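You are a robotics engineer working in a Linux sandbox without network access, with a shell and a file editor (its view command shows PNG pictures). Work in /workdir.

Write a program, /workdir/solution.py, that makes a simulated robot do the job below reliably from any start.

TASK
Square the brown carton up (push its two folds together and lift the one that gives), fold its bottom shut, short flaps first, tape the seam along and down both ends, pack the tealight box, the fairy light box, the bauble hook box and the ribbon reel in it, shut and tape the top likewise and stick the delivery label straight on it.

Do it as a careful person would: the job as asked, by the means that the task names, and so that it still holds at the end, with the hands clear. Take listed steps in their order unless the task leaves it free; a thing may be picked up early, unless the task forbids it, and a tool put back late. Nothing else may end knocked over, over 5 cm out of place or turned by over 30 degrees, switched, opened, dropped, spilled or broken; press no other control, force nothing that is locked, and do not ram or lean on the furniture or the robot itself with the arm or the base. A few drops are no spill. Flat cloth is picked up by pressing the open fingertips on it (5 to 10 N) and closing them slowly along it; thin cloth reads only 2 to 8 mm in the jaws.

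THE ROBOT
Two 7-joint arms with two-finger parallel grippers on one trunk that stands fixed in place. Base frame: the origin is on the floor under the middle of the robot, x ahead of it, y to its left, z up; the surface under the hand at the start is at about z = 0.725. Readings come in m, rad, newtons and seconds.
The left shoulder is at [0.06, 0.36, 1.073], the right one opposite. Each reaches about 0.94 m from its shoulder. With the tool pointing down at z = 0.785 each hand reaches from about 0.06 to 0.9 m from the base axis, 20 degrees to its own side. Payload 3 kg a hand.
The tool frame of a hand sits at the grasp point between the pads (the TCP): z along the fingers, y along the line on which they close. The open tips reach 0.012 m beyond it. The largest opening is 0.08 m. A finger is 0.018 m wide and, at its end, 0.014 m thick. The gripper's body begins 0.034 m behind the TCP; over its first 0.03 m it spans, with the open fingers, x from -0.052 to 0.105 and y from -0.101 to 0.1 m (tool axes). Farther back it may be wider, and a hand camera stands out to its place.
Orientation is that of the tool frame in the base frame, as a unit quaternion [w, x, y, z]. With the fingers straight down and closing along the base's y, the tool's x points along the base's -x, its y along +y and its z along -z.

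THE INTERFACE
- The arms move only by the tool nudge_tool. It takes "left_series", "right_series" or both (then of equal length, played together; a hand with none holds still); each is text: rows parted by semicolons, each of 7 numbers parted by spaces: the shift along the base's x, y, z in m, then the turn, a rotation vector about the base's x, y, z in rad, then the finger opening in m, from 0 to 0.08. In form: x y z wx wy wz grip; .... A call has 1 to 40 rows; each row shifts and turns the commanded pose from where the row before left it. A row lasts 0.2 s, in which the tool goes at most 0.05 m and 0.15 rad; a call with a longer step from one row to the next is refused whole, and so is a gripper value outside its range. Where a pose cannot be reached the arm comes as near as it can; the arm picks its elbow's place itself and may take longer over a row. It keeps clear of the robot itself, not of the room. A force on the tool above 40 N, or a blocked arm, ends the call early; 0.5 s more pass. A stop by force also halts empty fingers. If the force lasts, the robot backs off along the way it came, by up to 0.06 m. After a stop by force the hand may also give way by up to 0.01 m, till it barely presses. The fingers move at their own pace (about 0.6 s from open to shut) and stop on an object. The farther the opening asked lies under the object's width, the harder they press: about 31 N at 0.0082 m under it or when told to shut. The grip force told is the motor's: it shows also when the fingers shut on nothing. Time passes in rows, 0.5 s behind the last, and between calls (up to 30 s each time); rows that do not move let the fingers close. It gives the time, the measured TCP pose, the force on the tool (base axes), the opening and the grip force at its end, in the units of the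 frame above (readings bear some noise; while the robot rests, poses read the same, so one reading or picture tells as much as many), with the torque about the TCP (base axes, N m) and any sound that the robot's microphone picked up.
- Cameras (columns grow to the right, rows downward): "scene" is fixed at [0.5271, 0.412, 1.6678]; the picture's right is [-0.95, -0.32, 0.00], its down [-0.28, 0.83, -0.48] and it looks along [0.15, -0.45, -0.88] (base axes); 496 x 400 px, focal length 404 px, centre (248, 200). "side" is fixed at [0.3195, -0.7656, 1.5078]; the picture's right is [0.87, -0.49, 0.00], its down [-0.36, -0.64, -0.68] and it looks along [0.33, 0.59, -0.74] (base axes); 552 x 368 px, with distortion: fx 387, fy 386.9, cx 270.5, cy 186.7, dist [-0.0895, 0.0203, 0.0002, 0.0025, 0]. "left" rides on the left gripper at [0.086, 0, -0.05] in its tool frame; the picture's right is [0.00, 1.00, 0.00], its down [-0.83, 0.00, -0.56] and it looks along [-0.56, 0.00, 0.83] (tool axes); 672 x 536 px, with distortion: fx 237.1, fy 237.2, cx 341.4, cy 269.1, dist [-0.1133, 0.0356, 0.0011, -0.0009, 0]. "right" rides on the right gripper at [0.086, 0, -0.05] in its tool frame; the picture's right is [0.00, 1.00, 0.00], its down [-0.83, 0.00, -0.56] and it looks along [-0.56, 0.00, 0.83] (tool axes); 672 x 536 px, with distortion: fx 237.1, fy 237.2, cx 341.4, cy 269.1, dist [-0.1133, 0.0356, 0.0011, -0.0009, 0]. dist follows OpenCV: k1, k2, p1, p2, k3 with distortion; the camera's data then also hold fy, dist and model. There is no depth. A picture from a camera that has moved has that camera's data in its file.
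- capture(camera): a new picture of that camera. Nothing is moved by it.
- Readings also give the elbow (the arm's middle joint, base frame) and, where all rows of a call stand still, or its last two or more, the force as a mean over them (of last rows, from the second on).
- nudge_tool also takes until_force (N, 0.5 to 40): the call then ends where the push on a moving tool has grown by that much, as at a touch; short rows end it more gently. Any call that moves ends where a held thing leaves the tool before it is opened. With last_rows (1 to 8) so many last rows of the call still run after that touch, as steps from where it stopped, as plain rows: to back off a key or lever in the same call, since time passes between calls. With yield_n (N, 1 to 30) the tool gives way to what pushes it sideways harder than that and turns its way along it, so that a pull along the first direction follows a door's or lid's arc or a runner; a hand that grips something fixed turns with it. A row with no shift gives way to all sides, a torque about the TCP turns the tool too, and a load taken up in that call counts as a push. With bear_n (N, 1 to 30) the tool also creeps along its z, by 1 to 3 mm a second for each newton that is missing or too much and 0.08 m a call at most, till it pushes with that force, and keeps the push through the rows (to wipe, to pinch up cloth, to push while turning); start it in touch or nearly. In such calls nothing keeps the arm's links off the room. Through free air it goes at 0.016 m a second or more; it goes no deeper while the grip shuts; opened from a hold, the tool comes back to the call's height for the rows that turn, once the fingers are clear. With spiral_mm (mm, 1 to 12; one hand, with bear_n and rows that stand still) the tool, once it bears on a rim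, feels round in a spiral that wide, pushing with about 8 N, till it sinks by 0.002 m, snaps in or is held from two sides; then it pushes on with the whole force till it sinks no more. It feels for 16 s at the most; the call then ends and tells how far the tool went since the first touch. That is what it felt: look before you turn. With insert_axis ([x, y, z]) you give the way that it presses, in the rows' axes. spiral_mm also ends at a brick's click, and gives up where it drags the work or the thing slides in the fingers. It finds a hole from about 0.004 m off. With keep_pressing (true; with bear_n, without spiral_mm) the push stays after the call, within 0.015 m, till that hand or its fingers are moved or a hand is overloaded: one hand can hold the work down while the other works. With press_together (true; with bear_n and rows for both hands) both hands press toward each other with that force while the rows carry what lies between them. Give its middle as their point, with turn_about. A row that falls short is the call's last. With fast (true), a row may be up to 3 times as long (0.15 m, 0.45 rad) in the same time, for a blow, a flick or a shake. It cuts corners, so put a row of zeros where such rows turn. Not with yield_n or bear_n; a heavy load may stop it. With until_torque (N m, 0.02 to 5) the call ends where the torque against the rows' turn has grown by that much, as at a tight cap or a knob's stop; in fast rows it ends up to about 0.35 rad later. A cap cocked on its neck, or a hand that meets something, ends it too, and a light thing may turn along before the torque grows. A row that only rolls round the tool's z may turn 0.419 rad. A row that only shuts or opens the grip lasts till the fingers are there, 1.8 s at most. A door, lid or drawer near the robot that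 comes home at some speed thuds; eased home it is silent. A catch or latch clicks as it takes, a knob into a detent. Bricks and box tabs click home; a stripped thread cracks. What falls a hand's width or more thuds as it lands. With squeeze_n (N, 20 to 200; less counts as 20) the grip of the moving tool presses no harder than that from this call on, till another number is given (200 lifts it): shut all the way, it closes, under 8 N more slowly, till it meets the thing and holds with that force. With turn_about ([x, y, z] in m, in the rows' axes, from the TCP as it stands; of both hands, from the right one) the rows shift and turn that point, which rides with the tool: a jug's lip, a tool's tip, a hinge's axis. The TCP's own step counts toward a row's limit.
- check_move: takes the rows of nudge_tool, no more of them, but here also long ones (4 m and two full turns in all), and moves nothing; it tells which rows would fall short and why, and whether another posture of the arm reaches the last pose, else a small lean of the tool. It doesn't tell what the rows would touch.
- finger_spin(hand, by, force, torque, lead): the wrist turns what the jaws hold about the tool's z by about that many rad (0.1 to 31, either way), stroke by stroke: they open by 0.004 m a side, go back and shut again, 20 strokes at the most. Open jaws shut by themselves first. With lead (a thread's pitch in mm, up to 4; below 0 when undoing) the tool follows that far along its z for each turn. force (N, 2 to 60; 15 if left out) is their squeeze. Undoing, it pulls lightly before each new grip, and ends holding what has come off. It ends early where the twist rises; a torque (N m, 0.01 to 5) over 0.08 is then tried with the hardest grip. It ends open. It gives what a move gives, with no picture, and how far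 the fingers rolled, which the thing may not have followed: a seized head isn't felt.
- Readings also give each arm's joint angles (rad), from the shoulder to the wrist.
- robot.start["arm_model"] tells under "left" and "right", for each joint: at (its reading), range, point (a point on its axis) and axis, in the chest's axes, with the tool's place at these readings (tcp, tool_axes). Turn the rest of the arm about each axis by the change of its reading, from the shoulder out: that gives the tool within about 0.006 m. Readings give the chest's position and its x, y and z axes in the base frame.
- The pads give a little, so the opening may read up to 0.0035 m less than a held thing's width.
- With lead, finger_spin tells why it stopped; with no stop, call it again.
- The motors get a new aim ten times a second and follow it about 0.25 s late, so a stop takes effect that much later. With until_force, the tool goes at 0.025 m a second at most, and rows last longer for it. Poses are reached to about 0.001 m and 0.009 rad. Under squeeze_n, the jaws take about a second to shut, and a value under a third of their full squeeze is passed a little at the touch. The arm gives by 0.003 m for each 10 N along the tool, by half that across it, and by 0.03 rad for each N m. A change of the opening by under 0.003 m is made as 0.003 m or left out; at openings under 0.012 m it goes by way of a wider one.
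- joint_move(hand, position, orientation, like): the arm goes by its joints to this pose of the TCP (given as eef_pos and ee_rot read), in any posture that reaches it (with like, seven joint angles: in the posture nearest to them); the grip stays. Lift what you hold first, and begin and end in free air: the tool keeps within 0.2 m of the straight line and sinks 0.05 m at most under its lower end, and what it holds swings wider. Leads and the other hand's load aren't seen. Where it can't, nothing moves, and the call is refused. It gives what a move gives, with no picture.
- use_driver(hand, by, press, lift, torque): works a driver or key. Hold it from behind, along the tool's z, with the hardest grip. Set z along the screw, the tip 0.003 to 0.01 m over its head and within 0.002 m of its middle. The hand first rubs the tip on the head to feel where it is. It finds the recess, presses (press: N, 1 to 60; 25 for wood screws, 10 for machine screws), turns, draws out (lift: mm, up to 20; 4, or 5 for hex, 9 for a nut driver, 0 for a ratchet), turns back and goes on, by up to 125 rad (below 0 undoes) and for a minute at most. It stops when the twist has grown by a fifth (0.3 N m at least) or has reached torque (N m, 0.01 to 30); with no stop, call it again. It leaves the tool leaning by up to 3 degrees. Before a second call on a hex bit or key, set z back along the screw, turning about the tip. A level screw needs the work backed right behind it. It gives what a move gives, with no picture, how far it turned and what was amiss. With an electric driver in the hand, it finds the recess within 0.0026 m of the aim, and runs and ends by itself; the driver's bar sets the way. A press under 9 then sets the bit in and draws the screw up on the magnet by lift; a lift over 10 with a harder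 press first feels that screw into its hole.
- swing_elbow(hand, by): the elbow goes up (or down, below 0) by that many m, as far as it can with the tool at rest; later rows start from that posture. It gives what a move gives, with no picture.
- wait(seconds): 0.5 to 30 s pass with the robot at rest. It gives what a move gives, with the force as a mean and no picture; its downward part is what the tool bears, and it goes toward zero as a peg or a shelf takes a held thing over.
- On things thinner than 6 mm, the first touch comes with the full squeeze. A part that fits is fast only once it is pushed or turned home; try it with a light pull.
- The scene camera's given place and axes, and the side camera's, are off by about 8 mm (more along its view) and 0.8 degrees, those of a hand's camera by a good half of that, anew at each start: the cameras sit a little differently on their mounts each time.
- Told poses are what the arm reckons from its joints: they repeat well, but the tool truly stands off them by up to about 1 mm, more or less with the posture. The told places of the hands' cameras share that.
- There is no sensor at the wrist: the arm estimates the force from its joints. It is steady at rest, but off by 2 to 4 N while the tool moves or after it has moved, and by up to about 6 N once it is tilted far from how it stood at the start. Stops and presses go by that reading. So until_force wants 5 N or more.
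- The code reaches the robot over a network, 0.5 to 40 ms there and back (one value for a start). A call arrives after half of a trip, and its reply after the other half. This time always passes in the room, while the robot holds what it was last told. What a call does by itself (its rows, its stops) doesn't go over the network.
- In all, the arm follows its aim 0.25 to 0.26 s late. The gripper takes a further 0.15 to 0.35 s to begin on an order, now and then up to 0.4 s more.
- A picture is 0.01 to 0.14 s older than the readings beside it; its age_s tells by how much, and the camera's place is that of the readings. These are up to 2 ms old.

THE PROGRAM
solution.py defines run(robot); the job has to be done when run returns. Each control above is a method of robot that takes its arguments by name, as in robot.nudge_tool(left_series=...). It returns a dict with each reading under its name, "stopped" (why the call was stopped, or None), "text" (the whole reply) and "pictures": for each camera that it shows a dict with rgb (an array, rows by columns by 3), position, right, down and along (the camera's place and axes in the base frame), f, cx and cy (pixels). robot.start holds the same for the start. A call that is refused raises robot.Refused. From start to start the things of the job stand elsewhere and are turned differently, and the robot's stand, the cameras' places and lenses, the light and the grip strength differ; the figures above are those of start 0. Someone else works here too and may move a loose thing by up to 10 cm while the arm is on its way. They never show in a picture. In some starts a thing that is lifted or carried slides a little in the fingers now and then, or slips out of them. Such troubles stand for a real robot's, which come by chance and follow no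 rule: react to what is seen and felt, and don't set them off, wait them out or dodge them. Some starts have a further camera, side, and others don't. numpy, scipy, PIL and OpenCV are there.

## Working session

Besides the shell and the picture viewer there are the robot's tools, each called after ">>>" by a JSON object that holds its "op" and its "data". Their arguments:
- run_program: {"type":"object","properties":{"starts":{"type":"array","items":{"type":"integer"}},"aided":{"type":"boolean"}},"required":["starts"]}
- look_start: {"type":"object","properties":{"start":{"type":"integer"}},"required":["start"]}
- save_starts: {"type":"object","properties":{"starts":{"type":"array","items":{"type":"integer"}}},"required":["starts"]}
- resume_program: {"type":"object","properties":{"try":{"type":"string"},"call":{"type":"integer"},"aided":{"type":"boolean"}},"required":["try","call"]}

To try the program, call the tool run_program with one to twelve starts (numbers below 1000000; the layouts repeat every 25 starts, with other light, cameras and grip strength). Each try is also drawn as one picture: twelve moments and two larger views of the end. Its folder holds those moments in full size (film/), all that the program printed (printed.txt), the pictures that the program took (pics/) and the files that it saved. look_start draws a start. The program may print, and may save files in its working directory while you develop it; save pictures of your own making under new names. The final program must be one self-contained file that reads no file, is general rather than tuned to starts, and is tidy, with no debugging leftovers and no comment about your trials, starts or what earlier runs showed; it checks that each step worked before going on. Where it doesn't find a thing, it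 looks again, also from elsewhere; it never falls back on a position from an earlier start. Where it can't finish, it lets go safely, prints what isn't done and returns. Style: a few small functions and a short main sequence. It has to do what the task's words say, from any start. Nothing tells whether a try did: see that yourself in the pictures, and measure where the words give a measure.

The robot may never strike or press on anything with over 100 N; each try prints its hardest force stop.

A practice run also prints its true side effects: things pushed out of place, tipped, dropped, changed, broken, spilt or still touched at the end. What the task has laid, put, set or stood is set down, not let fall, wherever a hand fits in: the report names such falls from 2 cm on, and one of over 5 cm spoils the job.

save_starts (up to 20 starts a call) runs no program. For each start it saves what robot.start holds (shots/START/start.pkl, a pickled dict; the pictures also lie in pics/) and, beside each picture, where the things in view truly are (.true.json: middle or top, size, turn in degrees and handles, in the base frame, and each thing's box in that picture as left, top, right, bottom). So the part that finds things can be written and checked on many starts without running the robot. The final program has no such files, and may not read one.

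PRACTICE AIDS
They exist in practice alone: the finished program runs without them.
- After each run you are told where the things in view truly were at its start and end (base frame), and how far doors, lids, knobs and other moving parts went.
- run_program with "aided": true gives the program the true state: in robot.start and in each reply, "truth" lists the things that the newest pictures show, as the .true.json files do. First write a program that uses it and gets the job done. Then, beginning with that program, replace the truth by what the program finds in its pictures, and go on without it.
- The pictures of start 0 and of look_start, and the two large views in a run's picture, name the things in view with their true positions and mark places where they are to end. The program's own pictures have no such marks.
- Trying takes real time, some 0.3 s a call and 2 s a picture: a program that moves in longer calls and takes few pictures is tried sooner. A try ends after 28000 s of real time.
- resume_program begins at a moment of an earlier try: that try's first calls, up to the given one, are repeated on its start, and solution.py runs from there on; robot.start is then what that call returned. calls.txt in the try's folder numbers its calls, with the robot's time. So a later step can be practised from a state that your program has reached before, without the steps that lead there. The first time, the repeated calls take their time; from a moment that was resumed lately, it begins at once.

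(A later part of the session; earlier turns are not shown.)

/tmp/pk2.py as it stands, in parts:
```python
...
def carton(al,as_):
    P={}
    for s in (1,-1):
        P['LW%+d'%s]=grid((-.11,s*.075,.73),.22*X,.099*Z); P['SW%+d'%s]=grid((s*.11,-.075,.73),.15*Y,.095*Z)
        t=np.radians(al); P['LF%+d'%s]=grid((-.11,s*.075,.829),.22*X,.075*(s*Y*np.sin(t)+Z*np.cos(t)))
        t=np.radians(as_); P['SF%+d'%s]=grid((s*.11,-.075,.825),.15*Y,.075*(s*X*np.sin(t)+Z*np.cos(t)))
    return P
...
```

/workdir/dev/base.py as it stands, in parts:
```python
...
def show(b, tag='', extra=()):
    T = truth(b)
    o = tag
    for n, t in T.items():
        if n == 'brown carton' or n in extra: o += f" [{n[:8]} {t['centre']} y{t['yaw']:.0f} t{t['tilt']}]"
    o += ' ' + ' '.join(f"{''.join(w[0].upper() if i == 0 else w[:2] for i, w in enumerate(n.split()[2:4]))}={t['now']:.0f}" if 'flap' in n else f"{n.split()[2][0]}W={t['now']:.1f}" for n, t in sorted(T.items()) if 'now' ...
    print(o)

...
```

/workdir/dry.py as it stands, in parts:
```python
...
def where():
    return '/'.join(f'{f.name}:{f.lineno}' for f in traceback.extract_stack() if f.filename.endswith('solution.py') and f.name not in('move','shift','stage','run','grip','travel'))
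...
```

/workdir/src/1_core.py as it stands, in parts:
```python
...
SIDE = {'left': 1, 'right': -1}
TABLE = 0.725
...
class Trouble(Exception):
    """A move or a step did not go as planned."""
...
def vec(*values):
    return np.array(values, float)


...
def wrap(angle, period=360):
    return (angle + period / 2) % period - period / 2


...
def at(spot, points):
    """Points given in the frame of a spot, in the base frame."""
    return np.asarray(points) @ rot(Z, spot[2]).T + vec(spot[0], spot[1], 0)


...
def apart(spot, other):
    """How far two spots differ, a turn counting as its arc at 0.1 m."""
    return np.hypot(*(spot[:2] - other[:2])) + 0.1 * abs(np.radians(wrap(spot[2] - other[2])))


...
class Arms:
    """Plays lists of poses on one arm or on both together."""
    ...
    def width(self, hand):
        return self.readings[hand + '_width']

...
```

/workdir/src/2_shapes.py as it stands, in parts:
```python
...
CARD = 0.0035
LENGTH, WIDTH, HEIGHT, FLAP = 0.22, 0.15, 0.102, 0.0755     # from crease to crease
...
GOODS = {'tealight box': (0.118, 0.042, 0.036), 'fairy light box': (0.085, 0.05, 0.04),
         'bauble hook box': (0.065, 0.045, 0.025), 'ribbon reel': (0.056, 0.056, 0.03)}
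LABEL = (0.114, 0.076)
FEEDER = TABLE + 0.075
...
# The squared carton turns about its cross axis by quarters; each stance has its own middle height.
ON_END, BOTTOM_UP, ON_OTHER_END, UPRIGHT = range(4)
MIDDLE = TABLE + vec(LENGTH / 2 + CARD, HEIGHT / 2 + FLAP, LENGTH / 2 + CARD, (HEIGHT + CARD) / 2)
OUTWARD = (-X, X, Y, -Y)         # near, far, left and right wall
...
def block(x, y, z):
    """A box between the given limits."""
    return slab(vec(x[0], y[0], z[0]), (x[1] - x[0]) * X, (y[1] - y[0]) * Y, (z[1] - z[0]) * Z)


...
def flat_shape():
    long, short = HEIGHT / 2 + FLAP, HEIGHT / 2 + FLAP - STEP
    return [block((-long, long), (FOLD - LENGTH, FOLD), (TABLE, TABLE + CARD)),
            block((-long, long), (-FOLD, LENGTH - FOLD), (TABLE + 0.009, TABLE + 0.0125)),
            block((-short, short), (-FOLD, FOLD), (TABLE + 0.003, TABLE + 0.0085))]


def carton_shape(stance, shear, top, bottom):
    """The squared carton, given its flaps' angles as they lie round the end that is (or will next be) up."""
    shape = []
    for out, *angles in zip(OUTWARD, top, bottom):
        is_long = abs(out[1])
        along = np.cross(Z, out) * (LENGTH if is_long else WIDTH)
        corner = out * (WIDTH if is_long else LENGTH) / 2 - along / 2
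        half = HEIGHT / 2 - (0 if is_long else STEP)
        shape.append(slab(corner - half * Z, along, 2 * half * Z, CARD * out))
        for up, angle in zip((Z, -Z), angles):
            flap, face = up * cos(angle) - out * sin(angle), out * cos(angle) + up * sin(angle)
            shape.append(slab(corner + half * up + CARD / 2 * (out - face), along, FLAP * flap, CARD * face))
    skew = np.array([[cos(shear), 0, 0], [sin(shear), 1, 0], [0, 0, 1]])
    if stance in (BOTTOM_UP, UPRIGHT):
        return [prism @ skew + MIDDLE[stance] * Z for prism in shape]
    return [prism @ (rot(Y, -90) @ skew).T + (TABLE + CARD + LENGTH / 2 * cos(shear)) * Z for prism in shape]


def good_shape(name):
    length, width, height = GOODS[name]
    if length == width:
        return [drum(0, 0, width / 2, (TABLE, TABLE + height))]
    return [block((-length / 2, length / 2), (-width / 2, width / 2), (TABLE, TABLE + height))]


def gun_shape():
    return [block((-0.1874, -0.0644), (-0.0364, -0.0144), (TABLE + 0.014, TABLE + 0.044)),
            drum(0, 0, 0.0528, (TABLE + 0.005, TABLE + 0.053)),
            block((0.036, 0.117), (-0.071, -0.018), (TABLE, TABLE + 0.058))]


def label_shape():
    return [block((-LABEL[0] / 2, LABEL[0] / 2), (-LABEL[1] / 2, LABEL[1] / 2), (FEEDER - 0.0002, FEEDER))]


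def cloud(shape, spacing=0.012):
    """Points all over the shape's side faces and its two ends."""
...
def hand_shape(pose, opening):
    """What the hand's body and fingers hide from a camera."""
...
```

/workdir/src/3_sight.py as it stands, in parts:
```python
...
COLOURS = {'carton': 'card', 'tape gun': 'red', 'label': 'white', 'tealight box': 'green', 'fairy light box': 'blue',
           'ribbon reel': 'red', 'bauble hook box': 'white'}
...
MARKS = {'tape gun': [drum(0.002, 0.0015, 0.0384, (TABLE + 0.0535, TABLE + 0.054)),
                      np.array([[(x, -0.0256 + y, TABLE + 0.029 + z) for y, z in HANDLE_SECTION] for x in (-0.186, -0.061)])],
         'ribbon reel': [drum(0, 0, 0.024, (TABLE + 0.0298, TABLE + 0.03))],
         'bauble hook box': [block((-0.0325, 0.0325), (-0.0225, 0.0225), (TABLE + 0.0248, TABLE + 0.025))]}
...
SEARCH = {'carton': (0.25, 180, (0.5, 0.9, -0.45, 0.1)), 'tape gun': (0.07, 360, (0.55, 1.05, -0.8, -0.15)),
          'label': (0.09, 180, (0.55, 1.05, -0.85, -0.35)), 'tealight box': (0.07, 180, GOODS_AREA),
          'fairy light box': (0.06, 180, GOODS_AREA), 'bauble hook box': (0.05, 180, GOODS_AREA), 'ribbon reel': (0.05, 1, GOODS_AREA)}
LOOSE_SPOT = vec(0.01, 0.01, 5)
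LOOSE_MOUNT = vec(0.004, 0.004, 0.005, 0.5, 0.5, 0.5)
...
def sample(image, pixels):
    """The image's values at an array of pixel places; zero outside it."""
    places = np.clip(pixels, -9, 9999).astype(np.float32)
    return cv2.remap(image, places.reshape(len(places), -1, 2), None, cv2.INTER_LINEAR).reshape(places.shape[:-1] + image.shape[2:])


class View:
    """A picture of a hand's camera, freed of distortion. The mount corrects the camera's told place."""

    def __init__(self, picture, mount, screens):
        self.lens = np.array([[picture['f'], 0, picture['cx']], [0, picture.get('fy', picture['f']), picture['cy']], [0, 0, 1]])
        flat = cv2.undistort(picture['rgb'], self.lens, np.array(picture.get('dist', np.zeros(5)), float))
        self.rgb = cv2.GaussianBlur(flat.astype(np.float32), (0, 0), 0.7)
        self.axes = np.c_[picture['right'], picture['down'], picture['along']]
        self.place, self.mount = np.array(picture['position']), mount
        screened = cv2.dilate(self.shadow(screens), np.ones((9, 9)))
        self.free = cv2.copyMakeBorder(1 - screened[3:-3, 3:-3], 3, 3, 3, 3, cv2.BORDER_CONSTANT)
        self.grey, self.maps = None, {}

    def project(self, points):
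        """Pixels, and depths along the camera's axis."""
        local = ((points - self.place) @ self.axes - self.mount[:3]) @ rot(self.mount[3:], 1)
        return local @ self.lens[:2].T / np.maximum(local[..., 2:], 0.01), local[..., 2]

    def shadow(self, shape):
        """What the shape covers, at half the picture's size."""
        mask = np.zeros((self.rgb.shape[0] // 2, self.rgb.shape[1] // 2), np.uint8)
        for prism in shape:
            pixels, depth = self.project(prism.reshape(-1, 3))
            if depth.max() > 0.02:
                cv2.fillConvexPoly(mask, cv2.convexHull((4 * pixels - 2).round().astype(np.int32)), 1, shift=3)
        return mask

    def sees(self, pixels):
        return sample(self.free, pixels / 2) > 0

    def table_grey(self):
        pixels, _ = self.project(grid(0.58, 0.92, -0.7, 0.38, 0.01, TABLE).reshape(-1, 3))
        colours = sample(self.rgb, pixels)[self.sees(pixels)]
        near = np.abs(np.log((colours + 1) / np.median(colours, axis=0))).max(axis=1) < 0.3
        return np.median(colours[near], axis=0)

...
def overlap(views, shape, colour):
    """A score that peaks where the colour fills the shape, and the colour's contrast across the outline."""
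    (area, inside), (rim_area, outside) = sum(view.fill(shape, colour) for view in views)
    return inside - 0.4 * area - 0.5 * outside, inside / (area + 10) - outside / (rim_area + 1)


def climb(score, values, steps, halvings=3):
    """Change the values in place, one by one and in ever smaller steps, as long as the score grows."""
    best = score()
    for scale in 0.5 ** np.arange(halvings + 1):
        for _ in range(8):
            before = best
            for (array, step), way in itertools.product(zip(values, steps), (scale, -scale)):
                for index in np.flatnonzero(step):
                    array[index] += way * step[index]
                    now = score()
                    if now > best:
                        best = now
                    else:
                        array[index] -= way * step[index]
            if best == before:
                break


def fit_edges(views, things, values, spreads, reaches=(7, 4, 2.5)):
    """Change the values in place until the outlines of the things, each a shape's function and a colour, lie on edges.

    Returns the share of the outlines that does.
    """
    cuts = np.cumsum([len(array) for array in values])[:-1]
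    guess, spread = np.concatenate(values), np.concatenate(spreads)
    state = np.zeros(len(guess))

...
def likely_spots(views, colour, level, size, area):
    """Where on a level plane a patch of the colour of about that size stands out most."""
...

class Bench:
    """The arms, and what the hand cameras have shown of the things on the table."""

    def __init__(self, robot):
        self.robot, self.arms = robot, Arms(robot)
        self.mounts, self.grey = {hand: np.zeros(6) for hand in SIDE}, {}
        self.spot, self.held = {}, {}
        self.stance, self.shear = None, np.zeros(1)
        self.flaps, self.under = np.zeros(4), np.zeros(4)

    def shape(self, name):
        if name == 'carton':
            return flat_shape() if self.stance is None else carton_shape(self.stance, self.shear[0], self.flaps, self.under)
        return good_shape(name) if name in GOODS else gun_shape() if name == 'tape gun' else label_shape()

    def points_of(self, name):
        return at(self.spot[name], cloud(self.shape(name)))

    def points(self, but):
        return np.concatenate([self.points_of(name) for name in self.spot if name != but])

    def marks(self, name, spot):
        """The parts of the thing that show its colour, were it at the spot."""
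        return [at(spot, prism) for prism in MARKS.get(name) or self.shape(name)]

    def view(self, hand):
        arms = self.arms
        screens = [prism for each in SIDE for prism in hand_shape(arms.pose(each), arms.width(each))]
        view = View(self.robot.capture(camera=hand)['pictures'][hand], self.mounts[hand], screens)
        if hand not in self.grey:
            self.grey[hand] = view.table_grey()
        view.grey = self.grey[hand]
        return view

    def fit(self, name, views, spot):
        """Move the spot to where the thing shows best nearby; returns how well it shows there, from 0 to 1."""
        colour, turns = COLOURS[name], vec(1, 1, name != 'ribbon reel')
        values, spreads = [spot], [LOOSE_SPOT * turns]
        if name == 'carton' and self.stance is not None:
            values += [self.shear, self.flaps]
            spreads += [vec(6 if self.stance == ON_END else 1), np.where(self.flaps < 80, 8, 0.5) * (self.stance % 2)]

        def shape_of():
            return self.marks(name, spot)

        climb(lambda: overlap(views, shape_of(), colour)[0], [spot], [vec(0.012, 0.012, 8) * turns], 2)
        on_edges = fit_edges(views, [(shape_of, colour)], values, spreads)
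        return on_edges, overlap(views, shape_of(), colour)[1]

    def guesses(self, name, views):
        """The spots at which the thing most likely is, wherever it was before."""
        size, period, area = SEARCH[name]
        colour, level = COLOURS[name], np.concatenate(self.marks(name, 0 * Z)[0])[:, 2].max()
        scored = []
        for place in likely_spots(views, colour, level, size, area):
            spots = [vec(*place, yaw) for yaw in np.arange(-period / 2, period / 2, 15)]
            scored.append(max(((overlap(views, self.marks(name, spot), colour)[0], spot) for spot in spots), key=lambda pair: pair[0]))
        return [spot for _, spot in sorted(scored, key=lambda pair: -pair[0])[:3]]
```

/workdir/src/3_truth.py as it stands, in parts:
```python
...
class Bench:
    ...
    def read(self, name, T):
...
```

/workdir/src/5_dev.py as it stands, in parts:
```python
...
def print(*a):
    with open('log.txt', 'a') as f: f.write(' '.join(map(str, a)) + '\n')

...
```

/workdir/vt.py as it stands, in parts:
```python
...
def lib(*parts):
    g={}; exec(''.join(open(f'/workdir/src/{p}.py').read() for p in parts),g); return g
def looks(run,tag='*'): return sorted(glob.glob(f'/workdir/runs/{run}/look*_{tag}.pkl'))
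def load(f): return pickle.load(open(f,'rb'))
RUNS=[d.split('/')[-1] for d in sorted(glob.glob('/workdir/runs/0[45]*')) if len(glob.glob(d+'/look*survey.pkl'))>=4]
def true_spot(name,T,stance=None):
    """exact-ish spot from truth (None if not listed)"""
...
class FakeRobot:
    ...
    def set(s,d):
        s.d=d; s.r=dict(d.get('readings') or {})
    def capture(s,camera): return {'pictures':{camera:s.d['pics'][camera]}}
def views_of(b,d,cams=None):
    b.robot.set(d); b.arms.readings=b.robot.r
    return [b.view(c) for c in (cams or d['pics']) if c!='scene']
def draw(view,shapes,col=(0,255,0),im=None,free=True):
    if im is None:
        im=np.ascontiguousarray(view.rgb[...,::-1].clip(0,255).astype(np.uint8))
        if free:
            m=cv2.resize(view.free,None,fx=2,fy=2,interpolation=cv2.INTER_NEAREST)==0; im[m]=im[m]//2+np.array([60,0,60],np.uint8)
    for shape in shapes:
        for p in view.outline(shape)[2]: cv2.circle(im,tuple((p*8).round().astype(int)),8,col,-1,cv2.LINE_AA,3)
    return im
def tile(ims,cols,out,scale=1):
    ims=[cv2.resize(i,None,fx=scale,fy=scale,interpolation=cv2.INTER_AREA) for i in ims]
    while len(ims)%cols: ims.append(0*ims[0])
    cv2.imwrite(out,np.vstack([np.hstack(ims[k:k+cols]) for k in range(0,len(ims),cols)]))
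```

View /tmp/m.png

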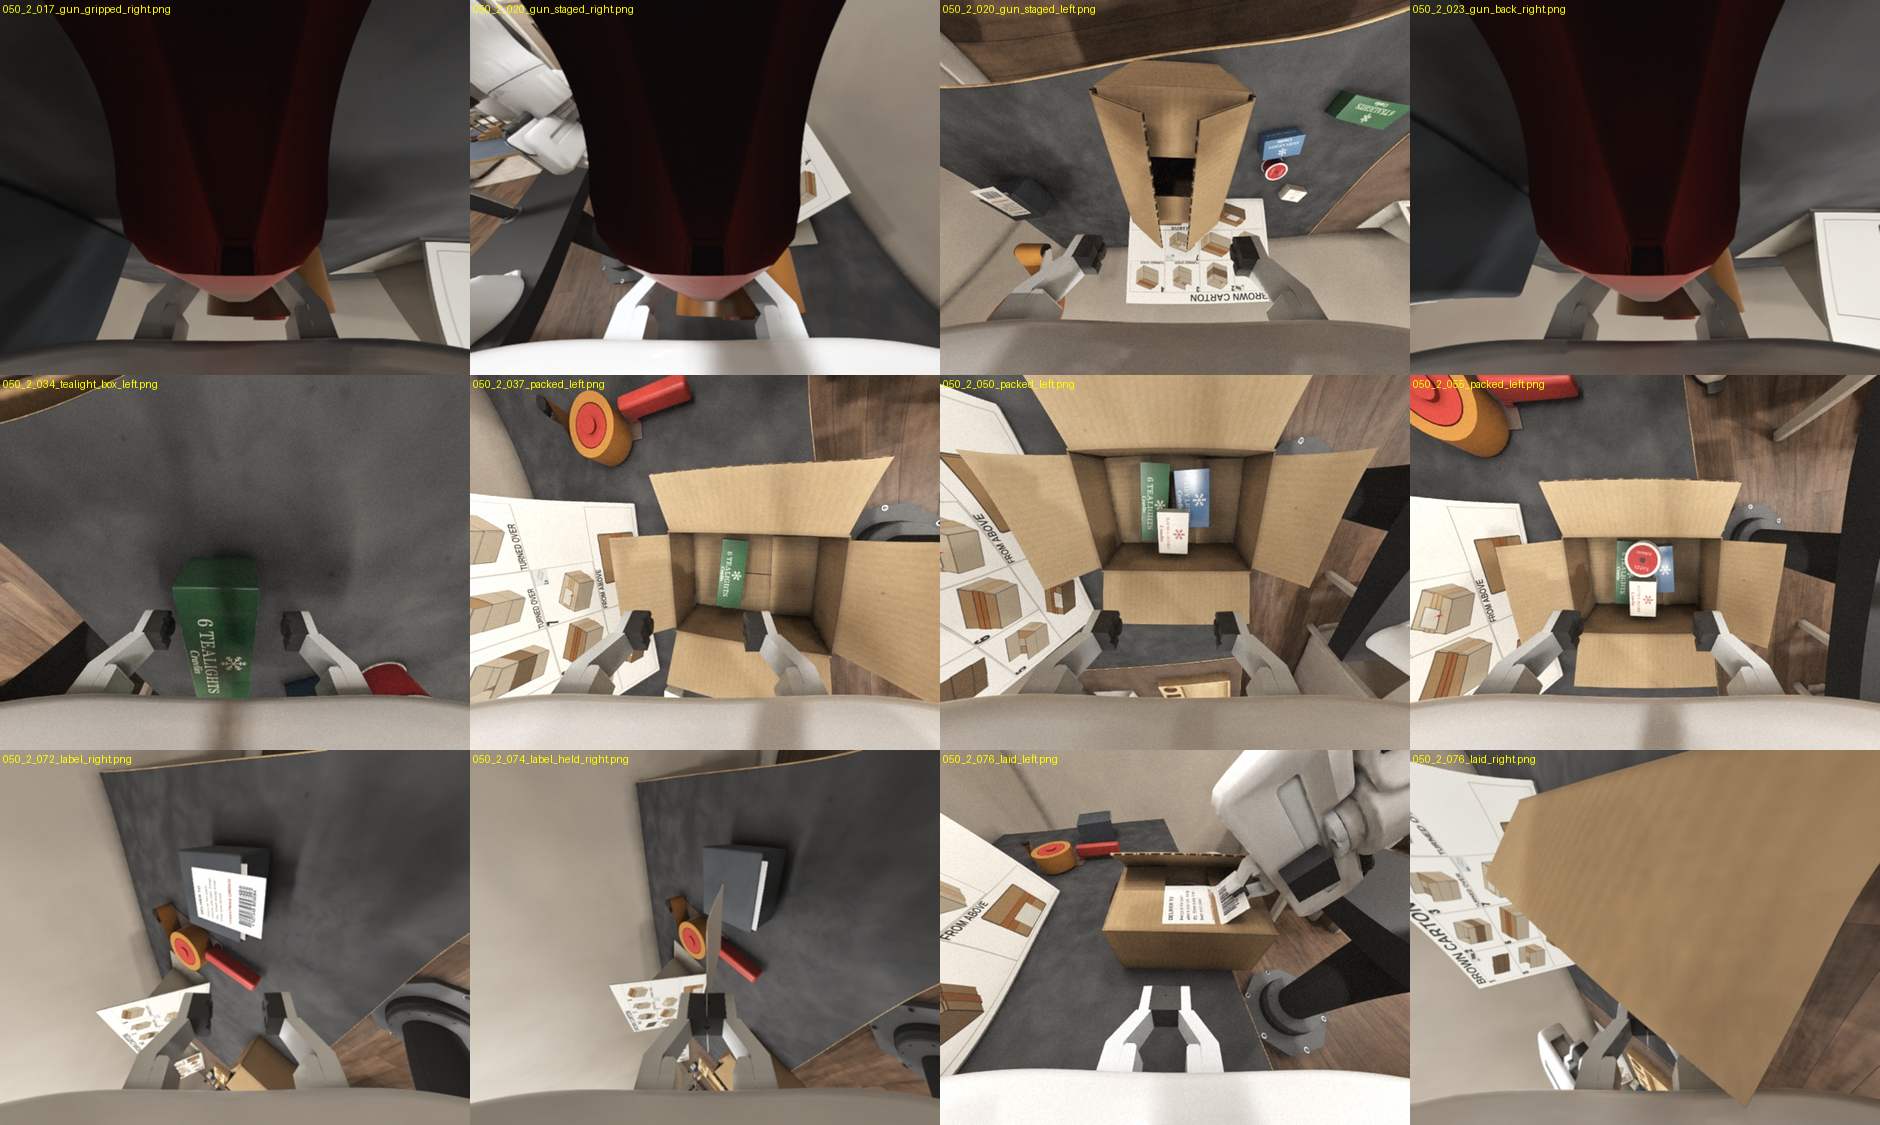

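```bash
cd /workdir && cat > /tmp/t4.py <<'E'
import sys; sys.path.insert(0,'/workdir')
from vt import *
g=lib('1_core','2_shapes','3_sight'); globals().update({k:v for k,v in g.items() if k[0]!='_'})
ims=[]
for run,cal in (('051_start2','050_start2'),('052_start19','050_start19'),('053_start2','050_start2'),('054_start2','050_start2')):
    L=looks(run); k=[i for i,f in enumerate(L) if 'ends' in f][0]
    d=load(L[k]); d2=load(L[k-1]); b=Bench(FakeRobot(d)); b.mounts,b.grey,_=load(f'/tmp/cal_{cal}.pkl')
    V=views_of(b,d)+views_of(b,d2); spot=true_spot('carton',d2['truth'],3); top=MIDDLE[3]+HEIGHT/2+CARD/2; end=LENGTH/2+CARD
    print(run)
    s=np.arange(0.002,.07,.004); 
    for name,v,P in (('near',V[0],np.c_[-end+0*s,0*s,top-s]),('far',V[1],np.c_[end+0*s,0*s,top-s]),*[('top',v,np.c_[np.arange(-.105,.11,.0125),np.zeros(18),np.zeros(18)+top]) for v in V]):
        pts=P[:,None]+np.array([-.016,-.01,.01,.016,-.045,-.038,.038,.045])[:,None]*Y
        px,_=v.project(at(spot,pts)); t=np.log(sample(v.rgb,px)+4); w=t[...,0]-t[...,2]; ok=v.sees(px).all(1)
        print(f'  {name:4s}',' '.join(f'{x:4.0f}' if o else '   .' for x,o in zip(100*(w[:,:4].mean(1)-w[:,4:].mean(1)),ok)))
    ims+=[draw(v,[]) for v in V[:2]]
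tile(ims,4,'/tmp/m.png',.7)
E
python3 /tmp/t4.py
```

```text
051_start2
  near   17    3    0   -5   -5   -2    2   -1   -1    2    1    0    0   -0   -0    2   -1
  far   -19   -3   -0   -1   -0   -0    0    0   -0    0    1   16   50   59   58   55   31
  top    58   53   51   46   44   37   32   28   24   21   21   20   20   20    .    .    .    .
  top     .    .    .    .    .    .    .   48   48   50   51   52   50   45   33   19    7  -17
  top    58   57   58   56   57   60   58   55   56   56   56   55   56   56   57   57   57   55
  top    51   44   36   28    8   -8   -9    5   36   46   44   45   49   49   50   51   50   53
052_start19
  near   39   63   57   55   55   22   -1   -0   -1   -1   -0   13   52   57   56   55   55
  far     2   46   55   52   55   54   55   57   57   59   58   59   57   58   52   24    3
  top    56   50   47   43   39   34   29   24   21   20   20   20   20   19   18   17   26   -3
  top     .    .    .    .    .    .    .    .   52   52   54   55   40   27   21   15    8  -18
  top    58   57   57   57   58   58   57   57   58   57   58   57   57   57   58   58   58   60
  top    50   44   36   27    6  -12  -14   -2   32   39   38   42   46   48   48   48   49   54
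053_start2
  near    1    1    0   -2    0   -1   -3   -1   -4   -0    1   -1   -1   -1   -2   -1   -1
  far     7   51   54   53   52   51   51   53   52   52   51   53   55   55   54   50   28
  top     1    1    2   -0    2    1    0   -2   -1   -1   -1   -2   -2    .    .    .    .    .
  top     .    .    .    .    .    .    .    0   -1   -1   -0   -0   -1   -1   -2   -1   12   -9
  top     0    0   -0   -1   -1   -1   -1   -2   -0   -0   -1   -0   -0   -0    1    0   34   60
  top     1   -0   -1   -0   -1   -1   -1   -1   -1   -0   -1   -1   -0   -0    0   -0   26   56
054_start2
  near   53   61   56   55   55   62   60   56   57   57   58   55   58   56   60   61   58
  far     5   49   52   50   52   53   53   54   54   54   54   57   58   58   58   54   26
  top    54   53   51   47   43   38   36   30   28   26   26   25   23   19    .    .    .    .
  top     .    .    .    .    .    .    .    .   41   42   41   39   31   25   19    9   -1  -15
  top    55   53   55   57   59   57   58   57   57   58   57   57   57   58   57   57   55   58
  top    46   36   22   10    3   -6   -1   14   31   47   50   48   48   49   50   50   50   56
```

View /tmp/m.png

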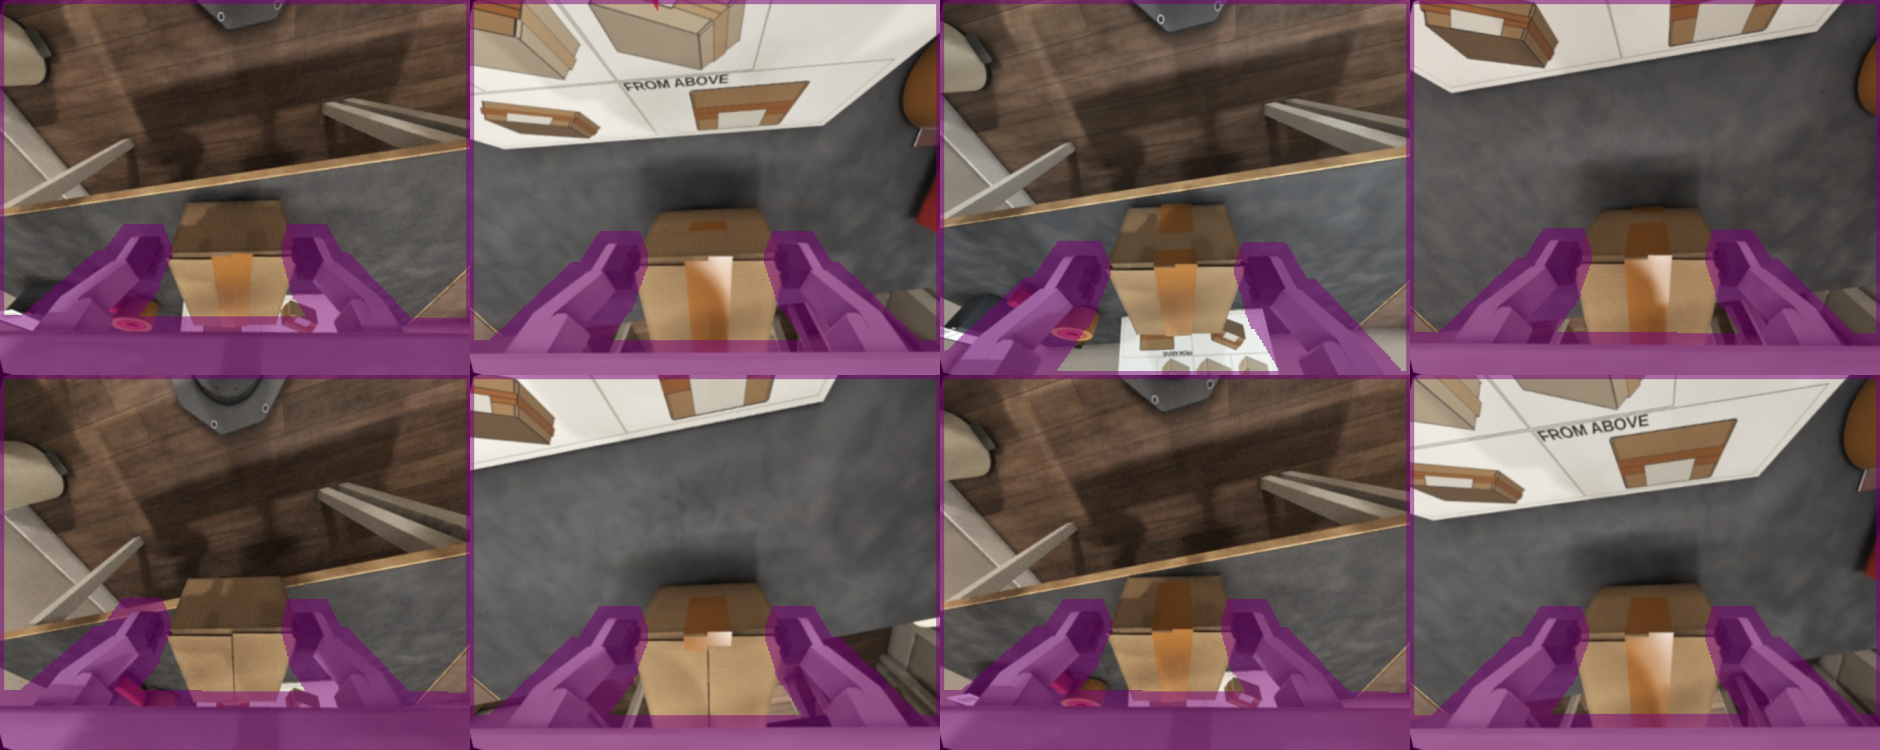

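```bash
cd /workdir && python3 - <<'P'
s=open('/workdir/src/2_shapes.py').read()
a=s.index("def carton_shape"); b=s.index("        is_long = abs(out[1])")
s=s[:a]+'''def carton_shape(stance, form):
    """The squared carton. Its form is its shear and the angles of the flaps at the end that is (or will next be) up."""
    shear, lower = form[0], 90 if stance >= ON_OTHER_END else 0
    shape = []
    for out, upper in zip(OUTWARD, form[1:]):
'''+s[b:]
s=s.replace("for up, angle in zip((Z, -Z), angles):","for up, angle in ((Z, upper), (-Z, lower)):")
s=s.replace("ON_END, BOTTOM_UP, ON_OTHER_END, UPRIGHT = range(4)","FLAT, ON_END, BOTTOM_UP, ON_OTHER_END, UPRIGHT = range(5)")
s=s.replace("MIDDLE = TABLE + vec(LENGTH","MIDDLE = TABLE + vec(CARD, LENGTH")
s=s.replace('''def label_shape():
    return [block((-LABEL[0] / 2, LABEL[0] / 2), (-LABEL[1] / 2, LABEL[1] / 2), (FEEDER - 0.0002, FEEDER))]
''','''def label_shape():
    return [block((-LABEL[0] / 2, LABEL[0] / 2), (-LABEL[1] / 2, LABEL[1] / 2), (FEEDER - 0.0002, FEEDER))]
''')
open('/workdir/src/2_shapes.py','w').write(s)

s=open('/workdir/src/3_sight.py').read()
s=s.replace("""        screened = cv2.dilate(self.shadow(screens), np.ones((9, 9)))
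        self.free = cv2.copyMakeBorder(1 - screened[3:-3, 3:-3], 3, 3, 3, 3, cv2.BORDER_CONSTANT)
        self.grey, self.maps = None, {}
""","""        self.free = np.pad(np.ones(np.array(flat.shape[:2]) // 2 - 6, np.uint8), 3)
        self.grey, self.maps = None, {}

    def screen(self, shape):
        \"\"\"Leave out what the shape hides.\"\"\"
        self.free[cv2.dilate(self.shadow(shape), np.ones((9, 9))) > 0] = 0
""").replace("def __init__(self, picture, mount, screens):","def __init__(self, picture, mount):")
s=s.replace("mask = np.zeros((self.rgb.shape[0] // 2, self.rgb.shape[1] // 2), np.uint8)","mask = np.zeros_like(self.free)")
s=s.replace("LOOSE_SPOT =","Sighting = namedtuple('Sighting', 'quality spot form')\nCLEAR, DIM = 1.2, 0.8            # qualities of a sighting: beyond doubt, and just good enough\nLOOSE_SPOT =",1)
s=s[:s.index("class Bench:")]+'''class Bench:
    """The arms, and what the hand cameras have shown of the things on the table."""

    def __init__(self, robot):
        self.robot, self.arms = robot, Arms(robot)
        self.mounts, self.grey = {hand: np.zeros(6) for hand in SIDE}, {}
        self.stance, self.form = FLAT, np.zeros(5)
        self.spot = {}           # the things on the table
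        self.held = {}           # for a hand: what it holds, and its pose in that thing's frame
        self.stowed = set()      # what is in or on the carton
        self.home = None         # where the tape gun belongs

    def shape(self, name, form=None):
        if name == 'carton':
            return flat_shape() if self.stance == FLAT else carton_shape(self.stance, self.form if form is None else form)
        return good_shape(name) if name in GOODS else gun_shape() if name == 'tape gun' else label_shape()

    def points_of(self, name):
        return at(self.spot[name], cloud(self.shape(name)))

    def points(self, but):
        return np.concatenate([self.points_of(name) for name in self.spot if name != but])

    def marks(self, name, spot, form=None, raised=0):
        """The parts of the thing that show its colour, were it at the spot."""
        return [at(spot, prism) + raised * Z for prism in MARKS.get(name) or self.shape(name, form)]

    def view(self, hand):
        view = View(self.robot.capture(camera=hand)['pictures'][hand], self.mounts[hand])
        for each in SIDE:
            pose = self.arms.pose(each)
            view.screen(hand_shape(pose, self.arms.width(each)))
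            if each in self.held:
                name, grasp = self.held[each]
                view.screen([(prism - grasp.p) @ grasp.R @ pose.R.T + pose.p for prism in self.shape(name)])
        if hand not in self.grey:
            self.grey[hand] = view.table_grey()
        view.grey = self.grey[hand]
        return view

    def fit(self, name, views, spot, roam, raised=0):
        """Fit the thing's outline to the pictures, from the spot on; with roam it may end some way off."""
        spot, form, colour = spot.copy(), self.form.copy(), COLOURS[name]
        turns, bends = vec(1, 1, name != 'ribbon reel'), np.zeros(5)
        if name == 'carton' and self.stance != FLAT:
            bends[0] = 6 if self.stance == ON_END else 1
            bends[1:] = (form[1:] < 80) * (self.stance in (BOTTOM_UP, UPRIGHT)) * (8 if len(views) > 1 else 2)

        def shape_of():
            return self.marks(name, spot, form, raised)

        if roam:
            climb(lambda: overlap(views, shape_of(), colour)[0], spot, vec(0.012, 0.012, 8) * turns)
        on_edges = fit_edges(views, [(shape_of, colour)], [spot, form], [LOOSE_SPOT * turns * (1 if roam else 0.3), bends])
        spot[2] = wrap(spot[2], 360 if name == 'tape gun' else 180)
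        return Sighting(on_edges + overlap(views, shape_of(), colour)[1] - 0.03 * roam, spot, form)

    def guesses(self, name, views, area, raised=0):
        """The spots in the area at which the thing most likely is."""
        size, period, _ = SEARCH[name]
        colour, scored = COLOURS[name], []
        level = self.marks(name, 0 * Z, raised=raised)[0][..., 2].max()
        for place in likely_spots(views, colour, level, size, area):
            spots = [vec(*place, yaw) for yaw in np.arange(-period / 2, period / 2, 15)]
            scores = [overlap(views, self.marks(name, spot, raised=raised), colour)[0] for spot in spots]
            scored.append((max(scores), spots[np.argmax(scores)]))
        return [spot for _, spot in sorted(scored, key=lambda pair: -pair[0])[:3]]

    def sight(self, name, views, spot=None, area=None, raised=0):
        """The best sighting near the spot or else anywhere in the area; None if the thing does not show."""
        found = [self.fit(name, views, spot, roam, raised) for roam in (False, True) if spot is not None]
        if area and not any(sighting.quality > CLEAR for sighting in found):
            found += [self.fit(name, views, guess, True, raised) for guess in self.guesses(name, views, area, raised)]
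        best = max(found, key=lambda sighting: sighting.quality, default=None)
        print('   sight', name, len(views), [round(f.quality, 2) for f in found], best and (best.spot.round(4), best.form.round())) #D
        return best if best and best.quality > DIM else None

    def find(self, name, views):
        """Take the thing's spot from the views; returns whether they show it."""
        if name != 'carton' and self.stance != FLAT:
            for view in views:
                view.screen(self.marks('carton', self.spot['carton']))
        sighting = self.sight(name, views, self.spot.get(name), SEARCH[name][2])
        if sighting:
            self.spot[name], self.form = sighting.spot, sighting.form
        return bool(sighting)

    def look(self, name, *hands):
        """Find the thing again with these hands' cameras; returns its spot."""
        if not self.find(name, [self.view(hand) for hand in hands]):
            raise Trouble(f'the {name} is not where it was')
        return self.spot[name]

    def calibrate(self, views):
        """Correct the cameras' mounts so that all views agree on all things."""
        things = [(lambda name=name: self.marks(name, self.spot[name]), COLOURS[name]) for name in self.spot]
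        spreads = [LOOSE_SPOT * (1, 1, name != 'ribbon reel') for name in self.spot] + 2 * [LOOSE_MOUNT]
        fit_edges(views, things, [*self.spot.values(), *self.mounts.values()], spreads, (8, 6, 5, 4, 3, 2.5))

    def check_flaps(self, views):
        """Put right the angle of any flap that the views clearly show elsewhere."""
        for index in range(1, 5):
            forms = [np.where(np.arange(5) == index, angle, self.form) for angle in (self.form[index], -55, -25, 0, 50)]
            scores = [overlap(views, self.marks('carton', self.spot['carton'], form), 'card')[0] for form in forms]
            self.margins = getattr(self, 'margins', [])[-3:] + [round(max(scores[1:]) - scores[0])] #D
            if max(scores) > scores[0] + FLAP_DOUBT:
                self.form = forms[np.argmax(scores)]


'''
a=s.index("def climb("); b=s.index("def fit_edges")
s=s[:a]+'''def climb(score, values, steps):
    """Change the values in place, one by one and in ever smaller steps, as long as the score grows."""
    best = score()
    for scale in (1, 0.5, 0.25):
        for _ in range(8):
            before = best
            for index, way in itertools.product(np.flatnonzero(steps), (scale, -scale)):
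                values[index] += way * steps[index]
                now = score()
                if now > best:
                    best = now
                else:
                    values[index] -= way * steps[index]
            if best == before:
                break


'''+s[b:]
s=s.replace("LOOSE_SPOT =","FLAP_DOUBT = 40                  # pixels of card in the wrong place\nLOOSE_SPOT =",1)
open('/workdir/src/3_sight.py','w').write(s)
P
cat > /tmp/t5.py <<'E'
import sys; sys.path.insert(0,'/workdir')
from vt import *
g=lib('1_core','2_shapes','3_sight'); globals().update({k:v for k,v in g.items() if k[0]!='_'}); g['print']=lambda *a:None
rows={}
for run in RUNS:
  b=None; last={}
  for f in looks(run):
    d=load(f); T=d['truth']; st=d['stance']
    last.update({n.split()[2][0]+n.split()[3][0]:t['now'] for n,t in T.items() if 'flap' in n})
    if d['tag']!='carton' or st not in (1,3) or len(d['pics'])<3 or min(g_[2] for g_ in d['goal'].values())<.08: continue
    if b is None: b=Bench(FakeRobot(d)); b.mounts,b.grey,_=load(f'/tmp/cal_{run}.pkl')
    tr=true_spot('carton',T,st)
    if tr is None: continue
    b.stance=st+1; e='b' if st in(0,1) else 't'
    tf=np.array([last.get(k+e,0) for k in 'lrfb'],float); near=lambda v,L: min(L,key=lambda x:abs(x-v))
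    true=np.array([0]+2*[near(tf[:2].mean(),(0,-48,62,89))]+2*[near(tf[2:].mean(),(0,-55,48,90))],float)
    V=views_of(b,d)
    nxt={(0,0):(0,-55),(-48,-55):(62,-55),(62,-55):(89,48),(89,48):(90,90),(89,90):None}.get((true[1],true[3]))
    for wrong in (0,1):
        if wrong and not nxt: continue
        b.form=true.copy() if not wrong else np.array([0,nxt[0],nxt[0],nxt[1],nxt[1]],float); b.spot['carton']=tr.copy()
        ok=b.find('carton',V); q=b.fit('carton',V,b.spot['carton'],False).quality; b.check_flaps(V)
        rows.setdefault((st,true[1],true[3],wrong),[]).append([q,*b.margins,*b.form[1:],*(b.spot['carton']-tr)[:2]*1000])
for k,a in sorted(rows.items()):
    a=np.array(a); print(k,len(a),'q',a[:,0].min().round(2),a[:,0].max().round(2),'margin min',a[:,1:5].min(0),'max',a[:,1:5].max(0),'form',np.median(a[:,5:9],0).round(),'err',np.abs(a[:,9:]).max(0).round())
E
python3 /tmp/t5.py
```

```text
(1, np.float64(0.0), np.float64(0.0), 0) 11 q 1.53 1.66 margin min [ -5. -11.  -2. -32.] max [ 5.  5. 24.  1.] form [1. 2. 2. 2.] err [1. 2.]
(1, np.float64(0.0), np.float64(0.0), 1) 11 q 1.38 1.54 margin min [-4. -9. 46. 29.] max [  7.   1. 111.  79.] form [1. 2. 0. 0.] err [1. 1.]
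(1, np.float64(62.0), np.float64(-55.0), 0) 11 q 1.49 1.68 margin min [ -4.  -1. -22. -32.] max [ 2.  3. 11. -4.] form [ 62.  62. -57. -57.] err [1. 2.]
(1, np.float64(62.0), np.float64(-55.0), 1) 11 q 1.07 1.17 margin min [ -1. -10. 572. 633.] max [  9.  -5. 675. 718.] form [ 89.  89. -55. -55.] err [1. 2.]
(1, np.float64(89.0), np.float64(48.0), 0) 11 q 1.48 1.66 margin min [-28. -25. -11. -67.] max [-14.  -9.  40.  14.] form [89. 89. 51. 50.] err [1. 1.]
(1, np.float64(89.0), np.float64(48.0), 1) 11 q 0.99 1.07 margin min [ 17.  23. 192. 288.] max [ 47.  67. 356. 382.] form [90. 90. 50. 50.] err [1. 1.]
(1, np.float64(89.0), np.float64(90.0), 0) 10 q 1.55 1.69 margin min [ -74.  -61. -177. -199.] max [ -57.  -44.  -95. -118.] form [89. 89. 90. 90.] err [1. 1.]
(3, np.float64(-48.0), np.float64(-55.0), 0) 10 q 1.49 1.65 margin min [-68. -70. -57. -50.] max [  7. -21.  -1.   2.] form [-44. -43. -57. -56.] err [1. 1.]
(3, np.float64(-48.0), np.float64(-55.0), 1) 10 q 1.26 1.43 margin min [876. 823. -58. -42.] max [1017.  946.    0.    0.] form [-55. -55. -57. -56.] err [2. 1.]
(3, np.float64(0.0), np.float64(0.0), 0) 11 q 1.59 1.72 margin min [ -4. -18. -18. -32.] max [ 5. -3. 29. 27.] form [1. 1. 5. 1.] err [1. 2.]
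(3, np.float64(0.0), np.float64(0.0), 1) 11 q 1.48 1.61 margin min [ -8. -17.  45.  21.] max [  8.  -3. 115.  70.] form [  1.   2.   0. -46.] err [1. 2.]
(3, np.float64(62.0), np.float64(-55.0), 0) 8 q 1.51 1.62 margin min [   0.   -1. -180.  -23.] max [ 2.  1. 15.  1.] form [ 62.  62. -57. -56.] err [1. 2.]
(3, np.float64(62.0), np.float64(-55.0), 1) 8 q 0.91 1.06 margin min [ -8. -13. 407. 602.] max [  1.  -6. 718. 739.] form [ 89.  89. -55. -55.] err [1. 2.]
(3, np.float64(89.0), np.float64(48.0), 0) 8 q 1.51 1.67 margin min [ -34.  -32. -146.  -47.] max [ -7. -14.  32.  34.] form [89. 89. 51. 49.] err [1. 2.]
(3, np.float64(89.0), np.float64(48.0), 1) 8 q 1.04 1.11 margin min [ 12.  29. 179. 170.] max [124.  85. 370. 331.] form [90. 90. 50. 50.] err [1. 2.]
(3, np.float64(89.0), np.float64(90.0), 0) 10 q 1.4 1.7 margin min [ -74.  -65. -180. -209.] max [ -58.  -27. -136.  -90.] form [89. 89. 90. 90.] err [2. 2.]
```

```bash
cd /workdir && sed -i 's/ or min(g_\[2\] for g_ in d\[.goal.\].values())<.08//; s/rows.setdefault((st,true\[1\],true\[3\],wrong)/rows.setdefault((st,int(true[1]),int(true[3]),float(d["goal"]["left"][2]),wrong)/; s/nxt={(0,0):(0,-55),/nxt={(0,0):(0,-55),(0,-55):(-48,-55),/' /tmp/t5.py && sed -i 's/FLAP_DOUBT = 40 /FLAP_DOUBT = 150/' src/3_sight.py && python3 /tmp/t5.py | cut -c1-200 | grep -v "0.08,"
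cat > /tmp/t6.py <<'E'
import sys; sys.path.insert(0,'/workdir')
from vt import *
g=lib('1_core','2_shapes','3_sight'); globals().update({k:v for k,v in g.items() if k[0]!='_'}); g['print']=lambda *a:None
rng=np.random.default_rng(0); rows={}; ims=[]
for run in RUNS:
  b=None; known={}; carton=None
  for f in looks(run):
    d=load(f); T=d['truth']; st=d['stance']; name=d['tag']
    c=true_spot('carton',T,st); carton=carton if c is None else c
    if name in COLOURS and name!='carton':
        if b is None: b=Bench(FakeRobot(d)); b.mounts,b.grey,_=load(f'/tmp/cal_{run}.pkl')
        b.stance=0 if st is None else st+1; b.form=np.array([0,-46,-46,-56,-56.]) if name in GOODS else np.array([0,90,90,90,90.]); b.spot={'carton':carton}
        tr=true_spot(name,T)
        if tr is not None:
            b.spot[name]=known.get(name,tr)+rng.normal(size=3)*(.0015,.0015,.7); moved=apart(b.spot[name],tr)>.012
            V=views_of(b,d); ok=b.find(name,V); e=(b.spot[name]-tr)*(1000,1000,1); e[2]=wrap(e[2],SEARCH[name][1]); q=b.fit(name,V,b.spot[name],False).quality
            z=d['goal'][list(d['pics'])[0]][0][2]
            if not moved: rows.setdefault((name,bool(z<.8)),[]).append([*e,q])
            if moved or not ok or np.abs(e).max()>3.5: 
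                print(run,f.split('/')[-1],'moved' if moved else '',ok,e.round(1),round(q,2),round(z,2))
                if not ok or np.abs(e).max()>3.5: ims.append(draw(V[0],[b.marks(name,b.spot[name])]))
    for n in COLOURS:
        if n!='carton' and true_spot(n,T) is not None and (name in('survey',n)): known[n]=true_spot(n,T)
for k,a in sorted(rows.items()):
    a=np.array(a); print(k,len(a),'mean',a.mean(0).round(1),'std',a.std(0).round(1),'minq',a[:,3].min().round(2))
tile(ims[:12],4,'/tmp/m.png',.7)
E
python3 /tmp/t6.py
```

```text
(1, 0, -55, 0.0, 0) 11 q 1.4 1.54 margin min [  0.  -9. -28. -49.] max [ 1. 29. 55. 15.] form [  0.   1. -54. -51.] err [2. 1.]
(1, 0, -55, 0.0, 1) 11 q 1.09 1.23 margin min [811. 653. -27. -71.] max [1114.  763.   50.   15.] form [  0.   0. -53. -55.] err [2. 1.]
(1, 0, 0, 0.04, 0) 11 q 1.31 1.59 margin min [ -3. -45. -62. -64.] max [101.  27.  10.  11.] form [1. 1. 2. 2.] err [2. 1.]
(1, 0, 0, 0.04, 1) 11 q 0.7 0.85 margin min [  -2.  -50. 3458. 2364.] max [  36.    0. 4123. 3908.] form [0. 0. 0. 0.] err [2. 1.]
(1, 62, -55, 0.05, 0) 11 q 1.45 1.66 margin min [ -75.  -94.  -26. -255.] max [  0. -14.  56.  27.] form [ 61.  63. -56. -56.] err [1. 1.]
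(1, 62, -55, 0.05, 1) 11 q 0.73 0.93 margin min [  27.   33. 1862. 4864.] max [  52.   51. 2086. 6408.] form [ 89.  89. -55. -55.] err [1. 3.]
(1, 89, 90, 0.06, 0) 10 q 1.32 1.61 margin min [ -54. -537. -542. -560.] max [   9. -307. -380. -437.] form [89. 89. 90. 90.] err [2. 2.]
(3, -48, -55, 0.0, 0) 1 q 1.37 1.37 margin min [-30. -21.   0.  -2.] max [-30. -21.   0.  -2.] form [-45. -47. -55. -50.] err [1. 0.]
(3, -48, -55, 0.0, 1) 1 q 1.28 1.28 margin min [ 0. 33.  0. 23.] max [ 0. 33.  0. 23.] form [ 62.  55. -55. -49.] err [1. 0.]
(3, 0, -55, 0.0, 0) 10 q 1.38 1.5 margin min [  -1.  -10.  -79. -150.] max [36.  3. 10. 29.] form [ -1.   2. -56. -53.] err [2. 1.]
(3, 0, -55, 0.0, 1) 10 q 1.26 1.34 margin min [  18.  561.  -86. -144.] max [ 397. 1068.   25.   28.] form [  0.   0. -56. -54.] err [4. 1.]
(3, 0, 0, 0.04, 0) 10 q 1.37 1.6 margin min [ 27. -19. -92. -75.] max [ 98.   8. -29. -19.] form [2. 1. 4. 3.] err [2. 2.]
(3, 0, 0, 0.04, 1) 10 q 0.93 1.02 margin min [ -44.  -75. 2470. 2406.] max [  47.   18. 3336. 3086.] form [2. 0. 0. 0.] err [3. 3.]
(3, 62, -55, 0.05, 0) 7 q 1.42 1.61 margin min [  -6.   -4. -334. -263.] max [ 1.  3. 31. 12.] form [ 62.  62. -57. -55.] err [1. 2.]
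(3, 62, -55, 0.05, 1) 7 q 0.65 0.73 margin min [  34.   27. 1464. 5107.] max [  51.   45. 2029. 6440.] form [ 89.  89. -55. -55.] err [0. 0.]
050_start10 look007_tealight_box.pkl moved True [ 12.4 -13.    0.1] 1.02 0.88
050_start10 look011_bauble_hook_box.pkl  True [ 5.5 -0.3 -0.2] 1.37 0.75
050_start10 look012_bauble_hook_box.pkl moved True [ 0.1 -0.5 -0.2] 1.82 0.87
050_start10 look055_ribbon_reel.pkl moved True [-1.6  0.2 -0.5] 1.84 0.75
050_start17 look040_fairy_light_box.pkl moved True [ 0.7  0.7 -0.1] 1.57 0.88
050_start17 look048_bauble_hook_box.pkl moved True [ 0.3 -0.   0.5] 1.81 0.87
050_start19 look009_fairy_light_box.pkl moved True [-0.5 -1.1 -0.1] 1.84 0.88
050_start19 look039_tealight_box.pkl moved True [-11.7   4.3  -0.1] 1.34 0.87
050_start19 look051_bauble_hook_box.pkl moved True [4.3 3.7 0.3] 1.09 0.75
050_start2 look045_bauble_hook_box.pkl moved True [0.3 1.3 0.2] 1.79 0.87
050_start21 look007_bauble_hook_box.pkl moved True [-0.2  0.2 -0.4] 1.8 0.87
050_start21 look010_fairy_light_box.pkl moved True [-0.6 -1.2 -0. ] 1.52 0.88
050_start22 look008_bauble_hook_box.pkl  True [ 76.3 -71.7 -55.9] 1.16 0.75
050_start22 look009_bauble_hook_box.pkl moved True [0.9 0.2 0.7] 1.8 0.87
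050_start22 look043_fairy_light_box.pkl moved True [-0.5  0.1 -0.2] 1.72 0.88
050_start22 look056_ribbon_reel.pkl moved True [ 0.6 -0.7 -0.5] 1.68 0.87
050_start4 look007_tealight_box.pkl moved True [0.9 0.3 0.2] 1.3 0.87
050_start4 look037_tealight_box.pkl moved True [ 0.9 -1.2  0. ] 1.49 0.76
050_start6 look009_tealight_box.pkl moved True [ 8.8 -5.3 -0.1] 1.37 0.87
050_start6 look012_bauble_hook_box.pkl moved True [1.2 1.2 0. ] 1.84 0.87
050_start6 look046_fairy_light_box.pkl moved True [-8.7  6.2  0.2] 1.19 0.88
050_start8 look047_bauble_hook_box.pkl moved True [ 0.7 -0.5  0. ] 1.84 0.87
('bauble hook box', False) 17 mean [-0.1  0.  -0.1  1.8] std [0.7 0.6 0.4 0. ] minq 1.74
('bauble hook box', True) 16 mean [ 4.9 -4.4 -3.5  1.2] std [18.5 17.4 13.5  0.2] minq 0.88
('fairy light box', False) 14 mean [-0.3  0.3 -0.2  1.7] std [0.8 0.7 0.3 0.1] minq 1.46
('fairy light box', True) 14 mean [ 0.2  0.2 -0.4  1.4] std [1.3 1.1 1.1 0.3] minq 0.88
('label', False) 6 mean [ 0.   0.3 -0.   1.8] std [0.4 0.5 0.3 0.1] minq 1.66
('ribbon reel', False) 9 mean [-0.5 -0.5  0.1  1.7] std [0.7 0.7 0.3 0. ] minq 1.67
('ribbon reel', True) 8 mean [-0.7 -0.8  0.   1.7] std [1.  0.8 0.3 0.2] minq 1.32
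('tape gun', False) 33 mean [-0.1 -0.4 -0.   1.8] std [0.8 0.6 0.3 0. ] minq 1.71
('tealight box', False) 15 mean [ 0.1 -0.1 -0.   1.6] std [0.8 0.7 0.3 0.2] minq 1.13
('tealight box', True) 14 mean [ 0.2 -0.3 -0.2  1.5] std [1.1 0.9 0.3 0.2] minq 1.06
```

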